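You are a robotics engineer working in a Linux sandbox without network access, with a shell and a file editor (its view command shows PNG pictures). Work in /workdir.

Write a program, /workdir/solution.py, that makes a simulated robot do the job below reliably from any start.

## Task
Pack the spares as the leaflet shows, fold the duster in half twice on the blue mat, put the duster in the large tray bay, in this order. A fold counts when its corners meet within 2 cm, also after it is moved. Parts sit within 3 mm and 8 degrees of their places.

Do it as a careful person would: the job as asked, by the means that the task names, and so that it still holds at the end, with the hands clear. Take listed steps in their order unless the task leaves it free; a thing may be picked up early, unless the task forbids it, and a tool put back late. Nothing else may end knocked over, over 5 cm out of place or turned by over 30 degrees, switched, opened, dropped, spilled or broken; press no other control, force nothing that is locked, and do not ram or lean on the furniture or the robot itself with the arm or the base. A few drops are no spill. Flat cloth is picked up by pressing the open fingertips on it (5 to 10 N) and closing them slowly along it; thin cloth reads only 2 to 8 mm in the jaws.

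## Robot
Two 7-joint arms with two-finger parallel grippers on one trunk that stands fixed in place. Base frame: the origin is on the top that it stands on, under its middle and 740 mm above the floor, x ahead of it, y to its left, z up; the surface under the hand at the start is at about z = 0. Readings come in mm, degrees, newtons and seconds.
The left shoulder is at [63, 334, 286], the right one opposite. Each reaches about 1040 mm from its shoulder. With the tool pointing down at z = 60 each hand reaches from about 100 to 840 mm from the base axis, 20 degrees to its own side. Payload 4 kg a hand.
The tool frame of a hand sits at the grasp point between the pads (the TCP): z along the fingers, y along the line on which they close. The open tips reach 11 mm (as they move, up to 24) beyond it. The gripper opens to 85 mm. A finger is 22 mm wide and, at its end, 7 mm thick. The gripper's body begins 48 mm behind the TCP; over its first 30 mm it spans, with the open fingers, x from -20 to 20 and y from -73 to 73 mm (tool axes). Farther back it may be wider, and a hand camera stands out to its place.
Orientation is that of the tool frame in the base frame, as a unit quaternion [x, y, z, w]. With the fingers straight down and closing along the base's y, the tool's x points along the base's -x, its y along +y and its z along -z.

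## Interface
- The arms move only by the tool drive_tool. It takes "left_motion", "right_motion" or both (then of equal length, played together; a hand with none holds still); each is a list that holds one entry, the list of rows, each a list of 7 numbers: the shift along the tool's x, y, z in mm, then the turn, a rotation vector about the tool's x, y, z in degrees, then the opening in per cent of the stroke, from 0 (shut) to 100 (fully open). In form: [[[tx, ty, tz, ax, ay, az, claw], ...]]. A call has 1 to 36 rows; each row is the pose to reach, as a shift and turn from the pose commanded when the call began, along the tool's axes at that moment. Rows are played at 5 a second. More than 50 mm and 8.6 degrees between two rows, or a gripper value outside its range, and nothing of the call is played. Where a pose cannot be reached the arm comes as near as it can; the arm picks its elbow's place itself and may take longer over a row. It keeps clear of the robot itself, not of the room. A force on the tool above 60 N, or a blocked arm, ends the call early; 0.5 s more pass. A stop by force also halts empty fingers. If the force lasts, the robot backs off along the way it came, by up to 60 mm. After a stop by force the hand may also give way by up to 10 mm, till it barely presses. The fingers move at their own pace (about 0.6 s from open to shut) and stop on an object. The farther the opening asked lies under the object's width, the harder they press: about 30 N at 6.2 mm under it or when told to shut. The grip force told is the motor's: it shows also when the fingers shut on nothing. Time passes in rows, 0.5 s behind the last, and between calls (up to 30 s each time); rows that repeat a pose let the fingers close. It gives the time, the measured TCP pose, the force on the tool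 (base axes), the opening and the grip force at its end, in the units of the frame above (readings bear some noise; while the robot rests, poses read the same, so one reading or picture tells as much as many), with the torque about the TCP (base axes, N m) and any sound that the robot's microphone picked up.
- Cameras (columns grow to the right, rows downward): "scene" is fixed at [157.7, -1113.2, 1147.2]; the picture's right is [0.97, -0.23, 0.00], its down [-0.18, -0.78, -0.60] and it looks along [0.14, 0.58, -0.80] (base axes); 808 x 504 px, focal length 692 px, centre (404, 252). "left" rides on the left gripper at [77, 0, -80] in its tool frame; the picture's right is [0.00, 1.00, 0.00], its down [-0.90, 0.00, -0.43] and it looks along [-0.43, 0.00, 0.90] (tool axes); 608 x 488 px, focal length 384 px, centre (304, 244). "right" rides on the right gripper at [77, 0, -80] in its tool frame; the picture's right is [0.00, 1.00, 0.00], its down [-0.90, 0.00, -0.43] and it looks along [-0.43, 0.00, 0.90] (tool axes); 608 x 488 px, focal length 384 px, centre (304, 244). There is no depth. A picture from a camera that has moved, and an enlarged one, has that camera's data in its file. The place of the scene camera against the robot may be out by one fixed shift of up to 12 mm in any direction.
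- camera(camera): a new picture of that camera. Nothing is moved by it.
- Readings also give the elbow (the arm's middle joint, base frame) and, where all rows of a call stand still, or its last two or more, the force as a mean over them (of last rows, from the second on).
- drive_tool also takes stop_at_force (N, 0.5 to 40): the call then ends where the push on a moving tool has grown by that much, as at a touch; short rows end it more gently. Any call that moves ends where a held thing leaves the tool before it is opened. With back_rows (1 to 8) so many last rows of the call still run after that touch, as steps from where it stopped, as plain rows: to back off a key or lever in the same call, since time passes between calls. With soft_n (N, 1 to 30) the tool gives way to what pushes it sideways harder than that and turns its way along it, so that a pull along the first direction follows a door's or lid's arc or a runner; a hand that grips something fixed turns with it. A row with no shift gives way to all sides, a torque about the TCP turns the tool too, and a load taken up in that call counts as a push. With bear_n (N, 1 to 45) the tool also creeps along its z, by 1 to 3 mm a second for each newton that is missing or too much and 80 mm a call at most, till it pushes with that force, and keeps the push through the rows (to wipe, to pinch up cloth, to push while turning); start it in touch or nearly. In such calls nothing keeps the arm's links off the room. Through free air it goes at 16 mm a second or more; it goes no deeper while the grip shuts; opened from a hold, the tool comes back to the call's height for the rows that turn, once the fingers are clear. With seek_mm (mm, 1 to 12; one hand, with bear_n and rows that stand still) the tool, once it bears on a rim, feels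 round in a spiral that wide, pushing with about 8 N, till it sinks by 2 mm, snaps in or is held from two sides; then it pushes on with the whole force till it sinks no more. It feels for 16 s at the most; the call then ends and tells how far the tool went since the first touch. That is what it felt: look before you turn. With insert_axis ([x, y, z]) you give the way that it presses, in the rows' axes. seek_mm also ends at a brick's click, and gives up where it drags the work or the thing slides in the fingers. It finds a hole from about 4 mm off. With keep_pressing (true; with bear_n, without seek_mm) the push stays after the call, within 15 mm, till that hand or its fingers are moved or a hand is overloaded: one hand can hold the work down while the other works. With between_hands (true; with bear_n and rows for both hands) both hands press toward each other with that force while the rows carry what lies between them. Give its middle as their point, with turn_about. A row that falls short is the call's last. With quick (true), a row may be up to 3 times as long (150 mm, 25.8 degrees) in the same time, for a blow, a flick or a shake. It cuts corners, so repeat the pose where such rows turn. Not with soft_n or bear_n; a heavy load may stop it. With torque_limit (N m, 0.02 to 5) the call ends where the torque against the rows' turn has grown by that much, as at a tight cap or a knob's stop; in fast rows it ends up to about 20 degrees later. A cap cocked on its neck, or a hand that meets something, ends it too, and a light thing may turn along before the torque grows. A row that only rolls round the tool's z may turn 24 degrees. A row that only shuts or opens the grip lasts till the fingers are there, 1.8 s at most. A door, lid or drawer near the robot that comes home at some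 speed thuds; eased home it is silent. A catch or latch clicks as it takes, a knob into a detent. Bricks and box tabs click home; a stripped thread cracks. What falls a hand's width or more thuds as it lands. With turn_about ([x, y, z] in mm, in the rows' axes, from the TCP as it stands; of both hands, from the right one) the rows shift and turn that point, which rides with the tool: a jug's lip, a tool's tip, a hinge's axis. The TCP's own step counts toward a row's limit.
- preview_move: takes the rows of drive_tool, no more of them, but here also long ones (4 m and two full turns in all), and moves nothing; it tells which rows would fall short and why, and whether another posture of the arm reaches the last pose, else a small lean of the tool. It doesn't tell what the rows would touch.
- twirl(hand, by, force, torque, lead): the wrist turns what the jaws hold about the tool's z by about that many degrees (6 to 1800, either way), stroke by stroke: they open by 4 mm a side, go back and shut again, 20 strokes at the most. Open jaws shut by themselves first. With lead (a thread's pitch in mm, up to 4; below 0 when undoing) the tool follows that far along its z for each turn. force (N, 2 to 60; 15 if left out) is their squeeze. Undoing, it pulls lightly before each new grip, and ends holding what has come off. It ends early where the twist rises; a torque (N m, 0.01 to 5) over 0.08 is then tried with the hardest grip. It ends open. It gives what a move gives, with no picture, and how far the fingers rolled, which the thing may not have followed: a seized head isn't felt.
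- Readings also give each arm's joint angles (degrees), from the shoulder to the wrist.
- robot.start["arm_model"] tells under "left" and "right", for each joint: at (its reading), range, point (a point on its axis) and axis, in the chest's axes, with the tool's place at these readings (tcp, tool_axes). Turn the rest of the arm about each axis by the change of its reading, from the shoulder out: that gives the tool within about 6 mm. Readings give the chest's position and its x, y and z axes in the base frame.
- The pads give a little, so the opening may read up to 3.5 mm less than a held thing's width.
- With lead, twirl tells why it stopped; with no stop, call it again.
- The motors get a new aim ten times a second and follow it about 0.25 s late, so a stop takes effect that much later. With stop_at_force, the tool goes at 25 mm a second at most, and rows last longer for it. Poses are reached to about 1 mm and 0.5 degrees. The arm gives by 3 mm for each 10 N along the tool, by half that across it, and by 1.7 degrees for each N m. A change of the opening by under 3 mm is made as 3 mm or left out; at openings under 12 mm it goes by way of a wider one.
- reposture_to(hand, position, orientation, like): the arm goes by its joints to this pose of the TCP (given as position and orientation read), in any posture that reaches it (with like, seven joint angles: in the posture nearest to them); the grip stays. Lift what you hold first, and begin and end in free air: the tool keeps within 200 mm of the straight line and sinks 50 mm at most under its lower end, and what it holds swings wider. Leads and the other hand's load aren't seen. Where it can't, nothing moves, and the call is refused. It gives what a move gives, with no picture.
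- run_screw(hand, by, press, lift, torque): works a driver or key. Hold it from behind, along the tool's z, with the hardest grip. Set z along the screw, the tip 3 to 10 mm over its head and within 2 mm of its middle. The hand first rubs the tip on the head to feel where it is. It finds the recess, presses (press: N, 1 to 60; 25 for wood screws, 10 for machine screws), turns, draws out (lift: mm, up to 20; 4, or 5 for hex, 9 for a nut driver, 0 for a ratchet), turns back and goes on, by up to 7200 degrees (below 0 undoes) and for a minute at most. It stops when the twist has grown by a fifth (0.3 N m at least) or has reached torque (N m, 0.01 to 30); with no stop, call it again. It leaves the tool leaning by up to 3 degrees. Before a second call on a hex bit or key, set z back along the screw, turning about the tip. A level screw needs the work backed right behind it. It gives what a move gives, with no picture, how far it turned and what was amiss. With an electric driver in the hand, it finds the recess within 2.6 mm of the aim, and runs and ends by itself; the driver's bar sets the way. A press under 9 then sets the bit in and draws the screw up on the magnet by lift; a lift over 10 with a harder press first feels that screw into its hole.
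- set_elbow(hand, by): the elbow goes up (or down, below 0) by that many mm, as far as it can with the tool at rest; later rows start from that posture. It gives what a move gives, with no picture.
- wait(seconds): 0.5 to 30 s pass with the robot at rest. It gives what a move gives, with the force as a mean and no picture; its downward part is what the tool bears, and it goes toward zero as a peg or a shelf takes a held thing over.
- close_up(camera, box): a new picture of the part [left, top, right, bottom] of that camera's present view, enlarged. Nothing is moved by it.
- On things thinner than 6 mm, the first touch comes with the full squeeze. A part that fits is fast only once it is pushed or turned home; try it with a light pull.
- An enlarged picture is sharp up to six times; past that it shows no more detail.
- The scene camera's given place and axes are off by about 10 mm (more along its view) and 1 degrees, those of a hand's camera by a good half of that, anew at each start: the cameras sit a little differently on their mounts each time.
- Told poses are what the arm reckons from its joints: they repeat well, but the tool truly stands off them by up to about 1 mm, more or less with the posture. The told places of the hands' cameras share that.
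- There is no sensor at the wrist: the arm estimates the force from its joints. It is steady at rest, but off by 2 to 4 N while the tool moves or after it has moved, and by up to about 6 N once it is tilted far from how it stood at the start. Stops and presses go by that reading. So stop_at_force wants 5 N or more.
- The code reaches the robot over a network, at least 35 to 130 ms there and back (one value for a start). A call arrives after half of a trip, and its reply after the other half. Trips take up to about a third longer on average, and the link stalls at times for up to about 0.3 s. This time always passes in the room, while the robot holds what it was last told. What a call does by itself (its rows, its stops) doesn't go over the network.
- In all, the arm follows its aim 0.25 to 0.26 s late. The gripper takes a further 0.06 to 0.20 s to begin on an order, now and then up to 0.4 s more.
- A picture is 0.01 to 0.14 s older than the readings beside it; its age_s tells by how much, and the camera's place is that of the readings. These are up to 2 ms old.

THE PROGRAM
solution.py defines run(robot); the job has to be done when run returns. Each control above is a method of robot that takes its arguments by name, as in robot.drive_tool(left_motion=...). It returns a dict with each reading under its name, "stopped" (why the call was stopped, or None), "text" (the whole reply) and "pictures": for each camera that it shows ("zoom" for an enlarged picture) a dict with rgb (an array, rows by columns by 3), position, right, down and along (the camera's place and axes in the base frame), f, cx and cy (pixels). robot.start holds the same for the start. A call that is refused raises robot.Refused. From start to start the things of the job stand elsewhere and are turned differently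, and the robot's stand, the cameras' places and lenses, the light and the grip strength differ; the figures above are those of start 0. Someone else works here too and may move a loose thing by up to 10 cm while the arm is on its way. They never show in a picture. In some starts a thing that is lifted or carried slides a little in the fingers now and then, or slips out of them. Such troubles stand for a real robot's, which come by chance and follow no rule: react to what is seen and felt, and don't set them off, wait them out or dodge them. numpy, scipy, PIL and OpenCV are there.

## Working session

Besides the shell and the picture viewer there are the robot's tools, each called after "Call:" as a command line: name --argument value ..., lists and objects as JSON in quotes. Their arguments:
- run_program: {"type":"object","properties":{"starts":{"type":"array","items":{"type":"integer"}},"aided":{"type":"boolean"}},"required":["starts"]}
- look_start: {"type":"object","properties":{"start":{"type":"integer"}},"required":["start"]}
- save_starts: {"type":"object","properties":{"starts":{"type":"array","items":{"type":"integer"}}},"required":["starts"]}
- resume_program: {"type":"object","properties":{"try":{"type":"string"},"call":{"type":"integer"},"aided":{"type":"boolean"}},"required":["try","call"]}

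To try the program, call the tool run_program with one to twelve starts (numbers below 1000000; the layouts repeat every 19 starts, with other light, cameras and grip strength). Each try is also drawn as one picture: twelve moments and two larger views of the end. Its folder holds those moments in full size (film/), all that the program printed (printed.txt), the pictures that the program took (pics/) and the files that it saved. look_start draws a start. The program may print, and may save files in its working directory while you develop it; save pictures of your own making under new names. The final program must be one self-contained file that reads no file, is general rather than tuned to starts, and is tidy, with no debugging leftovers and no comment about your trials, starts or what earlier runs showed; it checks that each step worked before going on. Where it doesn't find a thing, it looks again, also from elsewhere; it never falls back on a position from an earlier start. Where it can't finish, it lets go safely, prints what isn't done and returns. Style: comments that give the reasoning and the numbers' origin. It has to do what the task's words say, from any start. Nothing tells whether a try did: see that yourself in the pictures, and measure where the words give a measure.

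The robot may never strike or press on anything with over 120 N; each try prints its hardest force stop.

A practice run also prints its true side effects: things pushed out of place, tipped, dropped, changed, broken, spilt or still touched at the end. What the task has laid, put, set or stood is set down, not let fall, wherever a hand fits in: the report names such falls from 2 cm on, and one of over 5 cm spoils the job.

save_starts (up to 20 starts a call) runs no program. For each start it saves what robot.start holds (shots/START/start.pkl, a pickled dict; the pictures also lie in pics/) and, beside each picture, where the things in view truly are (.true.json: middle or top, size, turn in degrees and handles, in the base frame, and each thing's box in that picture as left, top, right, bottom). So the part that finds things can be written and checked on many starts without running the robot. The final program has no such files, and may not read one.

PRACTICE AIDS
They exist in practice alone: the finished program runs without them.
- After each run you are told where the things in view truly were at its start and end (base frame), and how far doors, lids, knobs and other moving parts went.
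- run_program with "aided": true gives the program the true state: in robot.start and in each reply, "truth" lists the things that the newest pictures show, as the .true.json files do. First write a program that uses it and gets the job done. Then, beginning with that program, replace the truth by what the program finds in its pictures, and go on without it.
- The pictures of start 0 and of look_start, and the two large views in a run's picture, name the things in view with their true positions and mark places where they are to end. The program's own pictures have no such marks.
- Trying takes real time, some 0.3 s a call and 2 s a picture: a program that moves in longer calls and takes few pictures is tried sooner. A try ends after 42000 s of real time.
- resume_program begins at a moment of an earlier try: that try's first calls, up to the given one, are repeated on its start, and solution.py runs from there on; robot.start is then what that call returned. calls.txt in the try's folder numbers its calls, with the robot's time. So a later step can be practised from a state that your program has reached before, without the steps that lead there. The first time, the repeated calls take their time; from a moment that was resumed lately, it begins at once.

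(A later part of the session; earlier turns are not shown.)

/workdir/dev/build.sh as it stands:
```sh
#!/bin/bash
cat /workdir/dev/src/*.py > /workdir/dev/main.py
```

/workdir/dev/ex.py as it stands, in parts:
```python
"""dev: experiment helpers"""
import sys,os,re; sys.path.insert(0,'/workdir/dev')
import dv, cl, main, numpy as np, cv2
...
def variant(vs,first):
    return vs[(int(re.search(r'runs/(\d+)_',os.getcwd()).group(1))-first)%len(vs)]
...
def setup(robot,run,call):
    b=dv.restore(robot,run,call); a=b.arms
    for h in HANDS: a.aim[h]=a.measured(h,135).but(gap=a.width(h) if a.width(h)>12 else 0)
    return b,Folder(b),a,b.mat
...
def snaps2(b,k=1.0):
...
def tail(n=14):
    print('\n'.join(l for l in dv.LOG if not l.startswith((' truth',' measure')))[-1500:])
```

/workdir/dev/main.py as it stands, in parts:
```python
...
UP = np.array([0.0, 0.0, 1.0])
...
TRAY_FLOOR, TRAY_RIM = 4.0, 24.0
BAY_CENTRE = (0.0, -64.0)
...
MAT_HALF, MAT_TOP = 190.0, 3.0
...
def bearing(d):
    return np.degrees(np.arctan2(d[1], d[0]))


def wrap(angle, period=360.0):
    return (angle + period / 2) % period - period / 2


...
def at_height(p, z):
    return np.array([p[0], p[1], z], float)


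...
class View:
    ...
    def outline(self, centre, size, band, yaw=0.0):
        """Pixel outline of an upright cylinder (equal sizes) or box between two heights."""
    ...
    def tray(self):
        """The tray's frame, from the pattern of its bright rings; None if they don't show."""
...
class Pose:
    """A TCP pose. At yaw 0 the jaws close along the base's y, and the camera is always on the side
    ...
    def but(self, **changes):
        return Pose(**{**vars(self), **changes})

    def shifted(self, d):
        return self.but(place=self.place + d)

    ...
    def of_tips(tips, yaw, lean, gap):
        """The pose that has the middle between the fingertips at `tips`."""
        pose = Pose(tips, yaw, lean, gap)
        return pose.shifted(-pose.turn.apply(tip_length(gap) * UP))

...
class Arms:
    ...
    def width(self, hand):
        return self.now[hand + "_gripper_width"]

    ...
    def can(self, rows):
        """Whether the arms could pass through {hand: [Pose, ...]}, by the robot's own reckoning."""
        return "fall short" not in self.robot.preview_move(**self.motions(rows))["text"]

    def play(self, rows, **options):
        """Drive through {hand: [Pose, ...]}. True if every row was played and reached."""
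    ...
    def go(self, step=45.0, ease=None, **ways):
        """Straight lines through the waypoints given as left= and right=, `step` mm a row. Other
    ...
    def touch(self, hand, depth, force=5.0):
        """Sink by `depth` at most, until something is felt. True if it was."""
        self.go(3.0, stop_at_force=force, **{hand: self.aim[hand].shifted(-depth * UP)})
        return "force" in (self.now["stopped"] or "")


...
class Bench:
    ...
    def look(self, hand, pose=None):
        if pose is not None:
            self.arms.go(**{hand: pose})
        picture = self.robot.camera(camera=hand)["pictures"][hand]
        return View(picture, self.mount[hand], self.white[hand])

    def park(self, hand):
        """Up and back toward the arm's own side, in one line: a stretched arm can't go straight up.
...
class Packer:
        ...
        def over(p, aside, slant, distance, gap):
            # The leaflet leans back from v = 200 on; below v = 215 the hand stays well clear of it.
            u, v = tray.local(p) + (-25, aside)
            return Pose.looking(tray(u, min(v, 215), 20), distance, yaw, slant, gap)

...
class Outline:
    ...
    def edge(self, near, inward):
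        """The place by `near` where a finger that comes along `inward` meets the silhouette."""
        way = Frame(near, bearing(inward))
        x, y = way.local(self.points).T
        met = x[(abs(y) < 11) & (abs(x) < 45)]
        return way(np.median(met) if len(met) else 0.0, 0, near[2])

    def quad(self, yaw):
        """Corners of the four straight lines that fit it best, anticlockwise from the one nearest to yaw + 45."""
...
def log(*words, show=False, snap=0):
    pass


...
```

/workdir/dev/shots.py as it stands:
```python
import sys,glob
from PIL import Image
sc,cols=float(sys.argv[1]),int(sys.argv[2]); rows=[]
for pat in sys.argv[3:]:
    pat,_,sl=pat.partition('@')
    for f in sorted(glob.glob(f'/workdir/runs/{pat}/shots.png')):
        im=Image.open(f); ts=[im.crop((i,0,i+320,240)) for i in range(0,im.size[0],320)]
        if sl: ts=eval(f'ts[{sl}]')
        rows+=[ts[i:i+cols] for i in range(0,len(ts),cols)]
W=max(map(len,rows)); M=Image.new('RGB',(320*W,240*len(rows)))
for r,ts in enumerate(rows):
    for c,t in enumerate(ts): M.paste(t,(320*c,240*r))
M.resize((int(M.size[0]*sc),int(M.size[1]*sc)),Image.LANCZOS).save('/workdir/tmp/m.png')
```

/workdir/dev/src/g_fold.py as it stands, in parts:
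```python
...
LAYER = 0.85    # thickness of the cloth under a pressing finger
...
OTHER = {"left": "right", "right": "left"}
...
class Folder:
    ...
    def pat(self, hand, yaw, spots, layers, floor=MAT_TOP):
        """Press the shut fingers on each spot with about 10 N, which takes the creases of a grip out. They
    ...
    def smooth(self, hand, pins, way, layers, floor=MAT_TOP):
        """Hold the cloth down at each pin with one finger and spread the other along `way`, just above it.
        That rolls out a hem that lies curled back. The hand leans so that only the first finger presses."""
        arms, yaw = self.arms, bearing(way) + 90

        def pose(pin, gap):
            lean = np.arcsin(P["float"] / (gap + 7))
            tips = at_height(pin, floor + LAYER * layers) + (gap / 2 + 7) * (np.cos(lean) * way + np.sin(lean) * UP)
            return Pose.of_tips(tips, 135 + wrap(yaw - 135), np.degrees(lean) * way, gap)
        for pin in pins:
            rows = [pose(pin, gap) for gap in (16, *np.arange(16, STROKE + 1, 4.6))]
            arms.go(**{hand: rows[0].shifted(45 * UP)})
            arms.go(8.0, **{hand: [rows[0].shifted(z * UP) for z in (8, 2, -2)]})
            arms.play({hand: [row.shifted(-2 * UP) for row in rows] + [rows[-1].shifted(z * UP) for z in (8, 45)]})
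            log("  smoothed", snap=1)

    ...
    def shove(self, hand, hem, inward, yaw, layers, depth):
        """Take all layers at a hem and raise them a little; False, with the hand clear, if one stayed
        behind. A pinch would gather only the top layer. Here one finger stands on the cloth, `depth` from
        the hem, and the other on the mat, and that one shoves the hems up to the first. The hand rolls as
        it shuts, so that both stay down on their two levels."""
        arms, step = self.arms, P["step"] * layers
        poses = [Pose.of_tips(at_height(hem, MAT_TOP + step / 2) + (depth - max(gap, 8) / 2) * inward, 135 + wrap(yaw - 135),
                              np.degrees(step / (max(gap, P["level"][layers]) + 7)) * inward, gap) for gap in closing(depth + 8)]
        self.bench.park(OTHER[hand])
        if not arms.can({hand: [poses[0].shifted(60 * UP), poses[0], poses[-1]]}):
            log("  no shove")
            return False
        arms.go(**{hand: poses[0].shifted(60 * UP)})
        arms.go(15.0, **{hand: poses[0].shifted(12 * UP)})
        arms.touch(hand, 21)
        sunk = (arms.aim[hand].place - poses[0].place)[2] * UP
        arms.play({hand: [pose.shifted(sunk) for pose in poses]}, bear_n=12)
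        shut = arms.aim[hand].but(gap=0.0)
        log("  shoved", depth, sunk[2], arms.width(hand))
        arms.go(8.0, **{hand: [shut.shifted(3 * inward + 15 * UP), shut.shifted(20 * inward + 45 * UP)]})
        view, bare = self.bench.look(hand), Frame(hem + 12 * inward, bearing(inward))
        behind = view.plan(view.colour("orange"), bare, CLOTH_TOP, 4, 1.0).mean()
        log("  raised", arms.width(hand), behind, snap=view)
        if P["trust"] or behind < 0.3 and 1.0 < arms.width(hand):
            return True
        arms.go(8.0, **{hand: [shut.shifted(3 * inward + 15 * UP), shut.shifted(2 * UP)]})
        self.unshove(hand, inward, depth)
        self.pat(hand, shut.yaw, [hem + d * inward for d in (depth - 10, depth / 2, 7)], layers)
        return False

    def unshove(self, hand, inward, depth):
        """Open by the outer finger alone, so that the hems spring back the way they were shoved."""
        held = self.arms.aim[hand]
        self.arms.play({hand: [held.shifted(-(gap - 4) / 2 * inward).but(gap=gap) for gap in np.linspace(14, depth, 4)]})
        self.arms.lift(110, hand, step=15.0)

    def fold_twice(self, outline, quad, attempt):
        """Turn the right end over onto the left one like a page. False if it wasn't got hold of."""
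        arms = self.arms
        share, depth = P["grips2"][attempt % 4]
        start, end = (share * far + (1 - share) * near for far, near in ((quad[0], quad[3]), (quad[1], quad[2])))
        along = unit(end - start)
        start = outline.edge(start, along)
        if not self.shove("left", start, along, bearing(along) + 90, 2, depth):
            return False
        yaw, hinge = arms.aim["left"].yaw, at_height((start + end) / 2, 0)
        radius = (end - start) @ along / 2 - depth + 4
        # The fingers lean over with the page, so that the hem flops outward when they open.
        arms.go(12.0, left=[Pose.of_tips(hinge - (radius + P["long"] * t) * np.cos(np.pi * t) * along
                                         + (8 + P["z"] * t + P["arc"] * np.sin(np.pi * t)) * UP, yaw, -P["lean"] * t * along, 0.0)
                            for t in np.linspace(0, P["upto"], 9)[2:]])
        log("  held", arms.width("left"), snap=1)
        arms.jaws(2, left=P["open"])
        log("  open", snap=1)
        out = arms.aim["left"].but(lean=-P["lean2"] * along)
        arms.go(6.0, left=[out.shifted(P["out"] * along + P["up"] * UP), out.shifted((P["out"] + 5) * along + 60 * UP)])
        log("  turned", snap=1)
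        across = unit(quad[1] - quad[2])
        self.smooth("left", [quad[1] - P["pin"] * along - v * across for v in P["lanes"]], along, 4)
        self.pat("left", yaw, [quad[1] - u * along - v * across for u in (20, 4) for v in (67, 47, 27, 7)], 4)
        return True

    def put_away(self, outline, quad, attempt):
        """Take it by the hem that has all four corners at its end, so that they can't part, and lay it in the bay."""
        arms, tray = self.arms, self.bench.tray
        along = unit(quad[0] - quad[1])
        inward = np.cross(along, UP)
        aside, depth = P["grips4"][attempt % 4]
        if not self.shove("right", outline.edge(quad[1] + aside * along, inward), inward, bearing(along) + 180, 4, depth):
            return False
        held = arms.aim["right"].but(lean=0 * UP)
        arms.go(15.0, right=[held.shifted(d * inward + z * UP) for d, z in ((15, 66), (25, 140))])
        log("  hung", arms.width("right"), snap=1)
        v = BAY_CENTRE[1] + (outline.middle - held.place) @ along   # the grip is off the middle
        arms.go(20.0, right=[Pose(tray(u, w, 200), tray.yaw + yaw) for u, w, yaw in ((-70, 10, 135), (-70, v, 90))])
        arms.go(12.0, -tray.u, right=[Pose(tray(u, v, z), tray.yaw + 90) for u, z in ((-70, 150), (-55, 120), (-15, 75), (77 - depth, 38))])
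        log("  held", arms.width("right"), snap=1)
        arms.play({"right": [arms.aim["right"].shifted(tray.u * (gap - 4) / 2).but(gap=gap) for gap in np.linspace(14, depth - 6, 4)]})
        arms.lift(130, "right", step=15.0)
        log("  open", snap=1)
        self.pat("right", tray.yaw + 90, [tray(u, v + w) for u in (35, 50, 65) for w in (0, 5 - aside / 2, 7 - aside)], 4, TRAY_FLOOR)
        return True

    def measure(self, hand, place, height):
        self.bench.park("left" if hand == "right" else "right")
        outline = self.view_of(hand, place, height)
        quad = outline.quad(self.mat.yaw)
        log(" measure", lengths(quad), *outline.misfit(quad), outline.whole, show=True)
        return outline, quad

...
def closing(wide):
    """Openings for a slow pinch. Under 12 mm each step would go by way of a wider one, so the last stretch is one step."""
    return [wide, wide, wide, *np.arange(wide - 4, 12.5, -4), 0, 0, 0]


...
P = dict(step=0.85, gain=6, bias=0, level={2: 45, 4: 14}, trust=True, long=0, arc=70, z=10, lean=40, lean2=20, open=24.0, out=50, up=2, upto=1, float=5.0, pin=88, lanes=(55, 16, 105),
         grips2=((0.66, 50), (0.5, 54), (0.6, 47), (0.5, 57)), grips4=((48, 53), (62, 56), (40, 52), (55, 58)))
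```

View /workdir/tmp/m.png

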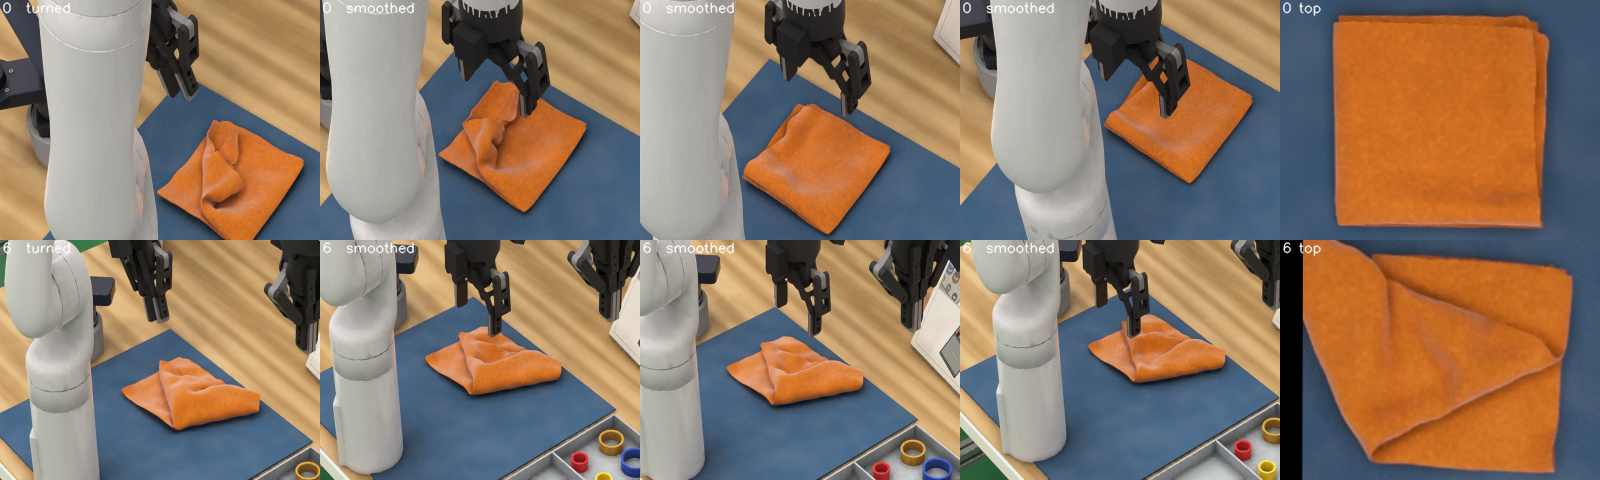

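```bash
cd /workdir
python3 - <<'EOF'
s=open('/workdir/dev/src/g_fold.py').read()
a=s.index('        arms, step = self.arms, P["step"] * layers'); b=s.index('        view, bare = self.bench.look(hand)')
s=s[:a]+'''        arms, step = self.arms, LAYER * layers

        def poses(depth, wide):
            return [Pose.of_tips(at_height(hem, MAT_TOP + step / 2) + (depth - max(gap, 8) / 2) * inward, 135 + wrap(yaw - 135),
                                 np.degrees(step / (max(gap, P["level"][layers]) + 7)) * inward, gap) for gap in closing(wide)]
        rows = poses(depth, depth + 8)
        self.bench.park(OTHER[hand])
        if not arms.can({hand: [rows[0].shifted(60 * UP), rows[0], rows[-1]]}):
            log("  no shove")
            return 0
        arms.go(**{hand: rows[0].shifted(60 * UP)})
        arms.go(15.0, **{hand: rows[0].shifted(12 * UP)})
        arms.touch(hand, 21)
        sunk = (arms.aim[hand].place - rows[0].place)[2] * UP
        for more in (9, 7, 0):
            arms.play({hand: [pose.shifted(sunk) for pose in rows]}, bear_n=12)
            shut, w = arms.aim[hand].but(gap=0.0), arms.width(hand)
            arms.go(3.0, **{hand: [shut.shifted(4 * UP)] * 3})
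            log("  shoved", depth, sunk[2], w, arms.width(hand))
            # Jaws that stay wider than the doubled layers are propped open by a kink and grip only that.
            # A little more cloth between them tips it over.
            if arms.width(hand) < 2 * step + 2.2 or not more:
                break
            depth += more
            rows = poses(depth, more + 14)
            arms.go(3.0, **{hand: [rows[0].shifted(sunk + 4 * UP), rows[0].shifted(sunk)]})
        arms.go(8.0, **{hand: [shut.shifted(3 * inward + 15 * UP), shut.shifted(20 * inward + 45 * UP)]})
'''+s[b:]
s=s.replace('''1.0 < arms.width(hand):
            return True''','''1.0 < arms.width(hand):
            return depth''')
s=s.replace('''        if not self.shove("left", start, along, bearing(along) + 90, 2, depth):''','''        if not (depth := self.shove("left", start, along, bearing(along) + 90, 2, depth)):''')
s=s.replace('''        if not self.shove("right", outline.edge(quad[1] + aside * along, inward), inward, bearing(along) + 180, 4, depth):''','''        if not (depth := self.shove("right", outline.edge(quad[1] + aside * along, inward), inward, bearing(along) + 180, 4, depth)):''')
a=s.index('        arms.play({"right": [arms.aim["right"].shifted(tray.u'); b=s.index('    def measure(')
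s=s[:a]+'''        self.unshove("right", -tray.u, depth - 6)
        log("  open", snap=1)
        if P["iron"]:
            self.smooth("right", [tray(74 - P["pin"], v + aside - w) for w in (aside, 16)], tray.u, 4, TRAY_FLOOR)
        self.pat("right", tray.yaw + 90, [tray(u, v + w) for u in (35, 50, 65) for w in (0, aside / 2 - 5, aside - 7)], 4, TRAY_FLOOR)
        return True

'''+s[b:]
s=s.replace('upto=1,','upto=1, iron=1,').replace('''            log("  smoothed", snap=1)''','''        log("  smoothed", snap=1)''').replace('''        log("  open", snap=1)
        out =''','''        out =''')
open('/workdir/dev/src/g_fold.py','w').write(s)
EOF
bash dev/build.sh
cat > solution.py <<'EOF'
import sys; sys.path.insert(0,'/workdir/dev')
from ex import *
def run(robot):
    r,call,k=variant([('074_start0',112,{}),('076_start6',168,{})],105)
    b,F,a,mat=setup(robot,r,call); dv.QUIET=True; P.update(k); snaps2(b)
    F.fold_twice(*F.measure('left',mat(45,85),460),0)
    F.put_away(*F.measure('left',mat(-30,85),330),0)
    F.measure('right',b.tray(*BAY_CENTRE),300); tail()
EOF
```

```text
(no output)
```

Call:
resume_program --try "074_start0" --call 112 --aided true

```text
start 0: the program ran to its end; ended at 391 s after 64 calls; force stops 0; side effects: none; picture: runs/105_start0/film.png
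truly, at the start (base frame, mm): spares tray middle [389.0, -438.0, 12.0], turned -45.0 degrees; red wire nozzle middle [608.0, -462.0, 23.0], turned -26.0 degrees; yellow wire nozzle middle [434.0, -600.0, 23.0], turned -18.0 degrees; green wire nozzle middle [576.0, -572.0, 23.0], turned -57.0 degrees; spare sensor middle [660.0, -409.0, 23.0], turned -68.0 degrees; oil dropper middle [600.0, -630.0, 37.0], turned -82.0 degrees; grease pot middle [521.0, -691.0, 16.0], turned -14.0 degrees; test wire spool middle [541.0, -516.0, 17.0], turned -57.0 degrees; fuse pack middle [497.0, -552.0, 16.0], turned -34.0 degrees; duster middle [184.0, -192.0, 23.0], its own corners [[86.0, -217.0, 16.0], [173.0, -241.0, 5.0], [193.0, -240.0, 18.0], [220.0, -118.0, 4.0]], 24% lying open; blue mat top [159.0, -202.0, 3.0], turned -45.0 degrees; large tray bay top [344.0, -483.0, 4.0], turned -45.0 degrees; leaflet middle [567.0, -94.0, 133.0], turned -63.0 degrees
truly, at the end (base frame, mm): spares tray middle [389.0, -438.0, 12.0], turned -45.0 degrees; red wire nozzle middle [608.0, -462.0, 23.0], turned -26.0 degrees; yellow wire nozzle middle [434.0, -600.0, 23.0], turned -18.0 degrees; green wire nozzle middle [576.0, -572.0, 23.0], turned -57.0 degrees; spare sensor middle [660.0, -409.0, 23.0], turned -68.0 degrees; oil dropper middle [600.0, -630.0, 37.0], turned -82.0 degrees; grease pot middle [521.0, -691.0, 16.0], turned -14.0 degrees; test wire spool middle [541.0, -516.0, 17.0], turned -57.0 degrees; fuse pack middle [497.0, -552.0, 16.0], turned -34.0 degrees; duster middle [349.0, -481.0, 9.0], its own corners [[428.0, -471.0, 17.0], [423.0, -470.0, 10.0], [438.0, -478.0, 5.0], [419.0, -467.0, 5.0]], 26% lying open; blue mat top [159.0, -202.0, 3.0], turned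 -45.0 degrees; large tray bay top [344.0, -483.0, 4.0], turned -45.0 degrees; leaflet middle [567.0, -94.0, 133.0], turned -63.0 degrees
  state Br 177,142,5 Tr-13,8,6 Bl -99,155,4 Tl-2,2,2 |278
  shoved 50 1.19 3.1 3.1
  raised 3.1 0 
  held 3.1 Br -61,129,26 Tr-11,16,14 Bl -99,155,4 Tl-1,4,2 |52
  turned Br -61,140,27 Tr-37,7,-20 Bl -99,155,4 Tl-1,4,2 |48
  smoothed Br -99,144,14 Tr3,4,-7 Bl -99,155,4 Tl-1,4,2 |17
  state Br -97,148,13 Tr3,0,-6 Bl -99,155,4 Tl-1,4,2 |13
  !! right F [ 6.5  4.4 10.3]
  shoved 53 2.2 8.1 7.6
  raised 7.3 0 
  hung 7.3 Br -94,54,213 Tr1,21,-10 Bl -98,75,183 Tl0,0,6 |37
  held 6.4 Br 337,-8,43 Tr18,-2,-12 Bl 359,-5,12 Tl0,1,6 |38
  open Br 373,3,29 Tr5,-8,-8 Bl 376,0,5 Tl16,-1,11 |25
  smoothed Br 379,3,18 Tr-2,-4,-7 Bl 372,-2,5 Tl20,6,0 |21
  !! right F [-1.7  2.5 12.4]
  state Br 381,1,17 Tr-4,-3,-7 Bl 371,-2,5 Tl21,6,0 |22
```

Call:
resume_program --try "076_start6" --call 168 --aided true

```text
start 6: the program ran to its end; ended at 547 s after 70 calls; force stops 0; side effects: none; picture: runs/106_start6/film.png
truly, at the start (base frame, mm): spares tray middle [389.0, -438.0, 12.0], turned -45.0 degrees; red wire nozzle middle [615.0, -474.0, 23.0], turned -31.0 degrees; yellow wire nozzle middle [413.0, -666.0, 23.0], turned -77.0 degrees; green wire nozzle middle [561.0, -465.0, 23.0], turned -75.0 degrees; spare sensor middle [615.0, -416.0, 23.0], turned -34.0 degrees; oil dropper middle [577.0, -654.0, 37.0], turned -20.0 degrees; grease pot middle [475.0, -701.0, 16.0], turned -46.0 degrees; test wire spool middle [552.0, -525.0, 17.0], turned -35.0 degrees; fuse pack middle [452.0, -638.0, 16.0], turned -69.0 degrees; duster middle [184.0, -192.0, 23.0], its own corners [[86.0, -217.0, 16.0], [173.0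, -241.0, 5.0], [193.0, -240.0, 18.0], [220.0, -118.0, 4.0]], 24% lying open; blue mat top [159.0, -201.0, 3.0], turned -45.0 degrees; large tray bay top [344.0, -483.0, 4.0], turned -45.0 degrees; leaflet middle [606.0, -135.0, 133.0], turned -55.0 degrees
truly, at the end (base frame, mm): spares tray middle [389.0, -438.0, 12.0], turned -45.0 degrees; red wire nozzle middle [615.0, -474.0, 23.0], turned -31.0 degrees; yellow wire nozzle middle [413.0, -666.0, 23.0], turned -77.0 degrees; green wire nozzle middle [561.0, -465.0, 23.0], turned -75.0 degrees; spare sensor middle [615.0, -416.0, 23.0], turned -34.0 degrees; oil dropper middle [577.0, -654.0, 37.0], turned -20.0 degrees; grease pot middle [475.0, -701.0, 16.0], turned -46.0 degrees; test wire spool middle [552.0, -525.0, 17.0], turned -35.0 degrees; fuse pack middle [452.0, -638.0, 16.0], turned -69.0 degrees; duster middle [371.0, -511.0, 9.0], its own corners [[462.0, -512.0, 5.0], [450.0, -524.0, 5.0], [458.0, -520.0, 10.0], [463.0, -515.0, 5.0]], 26% lying open; blue mat top [159.0, -201.0, 3.0], turned -45.0 degrees; large tray bay top [344.0, -483.0, 4.0], turned -45.0 degrees; leaflet middle [606.0, -135.0, 133.0], turned -55.0 degrees
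  state Br 177,154,4 Tr-10,3,6 Bl -96,157,5 Tl-4,-1,-1 |277
  shoved 50 0.99 4.8 4.8
  raised 4.4 0 
  held 4.4 Br -48,154,28 Tr0,-3,6 Bl -95,156,6 Tl-1,1,1 |55
  turned Br -75,162,22 Tr-21,-4,-5 Bl -96,157,4 Tl-3,0,1 |29
  smoothed Br -85,162,20 Tr-11,-3,-7 Bl -96,157,4 Tl-4,-1,1 |21
  state Br -86,163,18 Tr-11,-3,-7 Bl -96,157,4 Tl-4,-1,1 |20
  !! right F [ 4.8  5.7 11.7]
  shoved 53 1.2 10.9 9.5
  !! right F [ 3.2  4.8 13.3]
  shoved 62 1.2 9.9 9.9
  !! right F [ 4.6  4.6 11.9]
  shoved 69 1.2 9.2 8.8
  raised 8.5 0 
  hung 8.5 Br -88,66,203 Tr-6,1,2 Bl -94,67,196 Tl-3,0,7 |9
  held 6.5 Br 346,-15,36 Tr1,5,2 Bl 349,-10,19 Tl1,4,8 |19
  open Br 386,-15,18 Tr0,6,-5 Bl 376,-10,5 Tl8,3,7 |17
  smoothed Br 439,-15,11 Tr0,7,-4 Bl 436,-23,5 Tl1,18,0 |18
  state Br 438,-14,10 Tr0,7,-5 Bl 435,-22,5 Tl0,17,0 |17
```

```bash
cd /workdir; python3 dev/shots.py 0.8 8 '105_*@-8:' '106_*@-8:'
```

```text
(no output)
```

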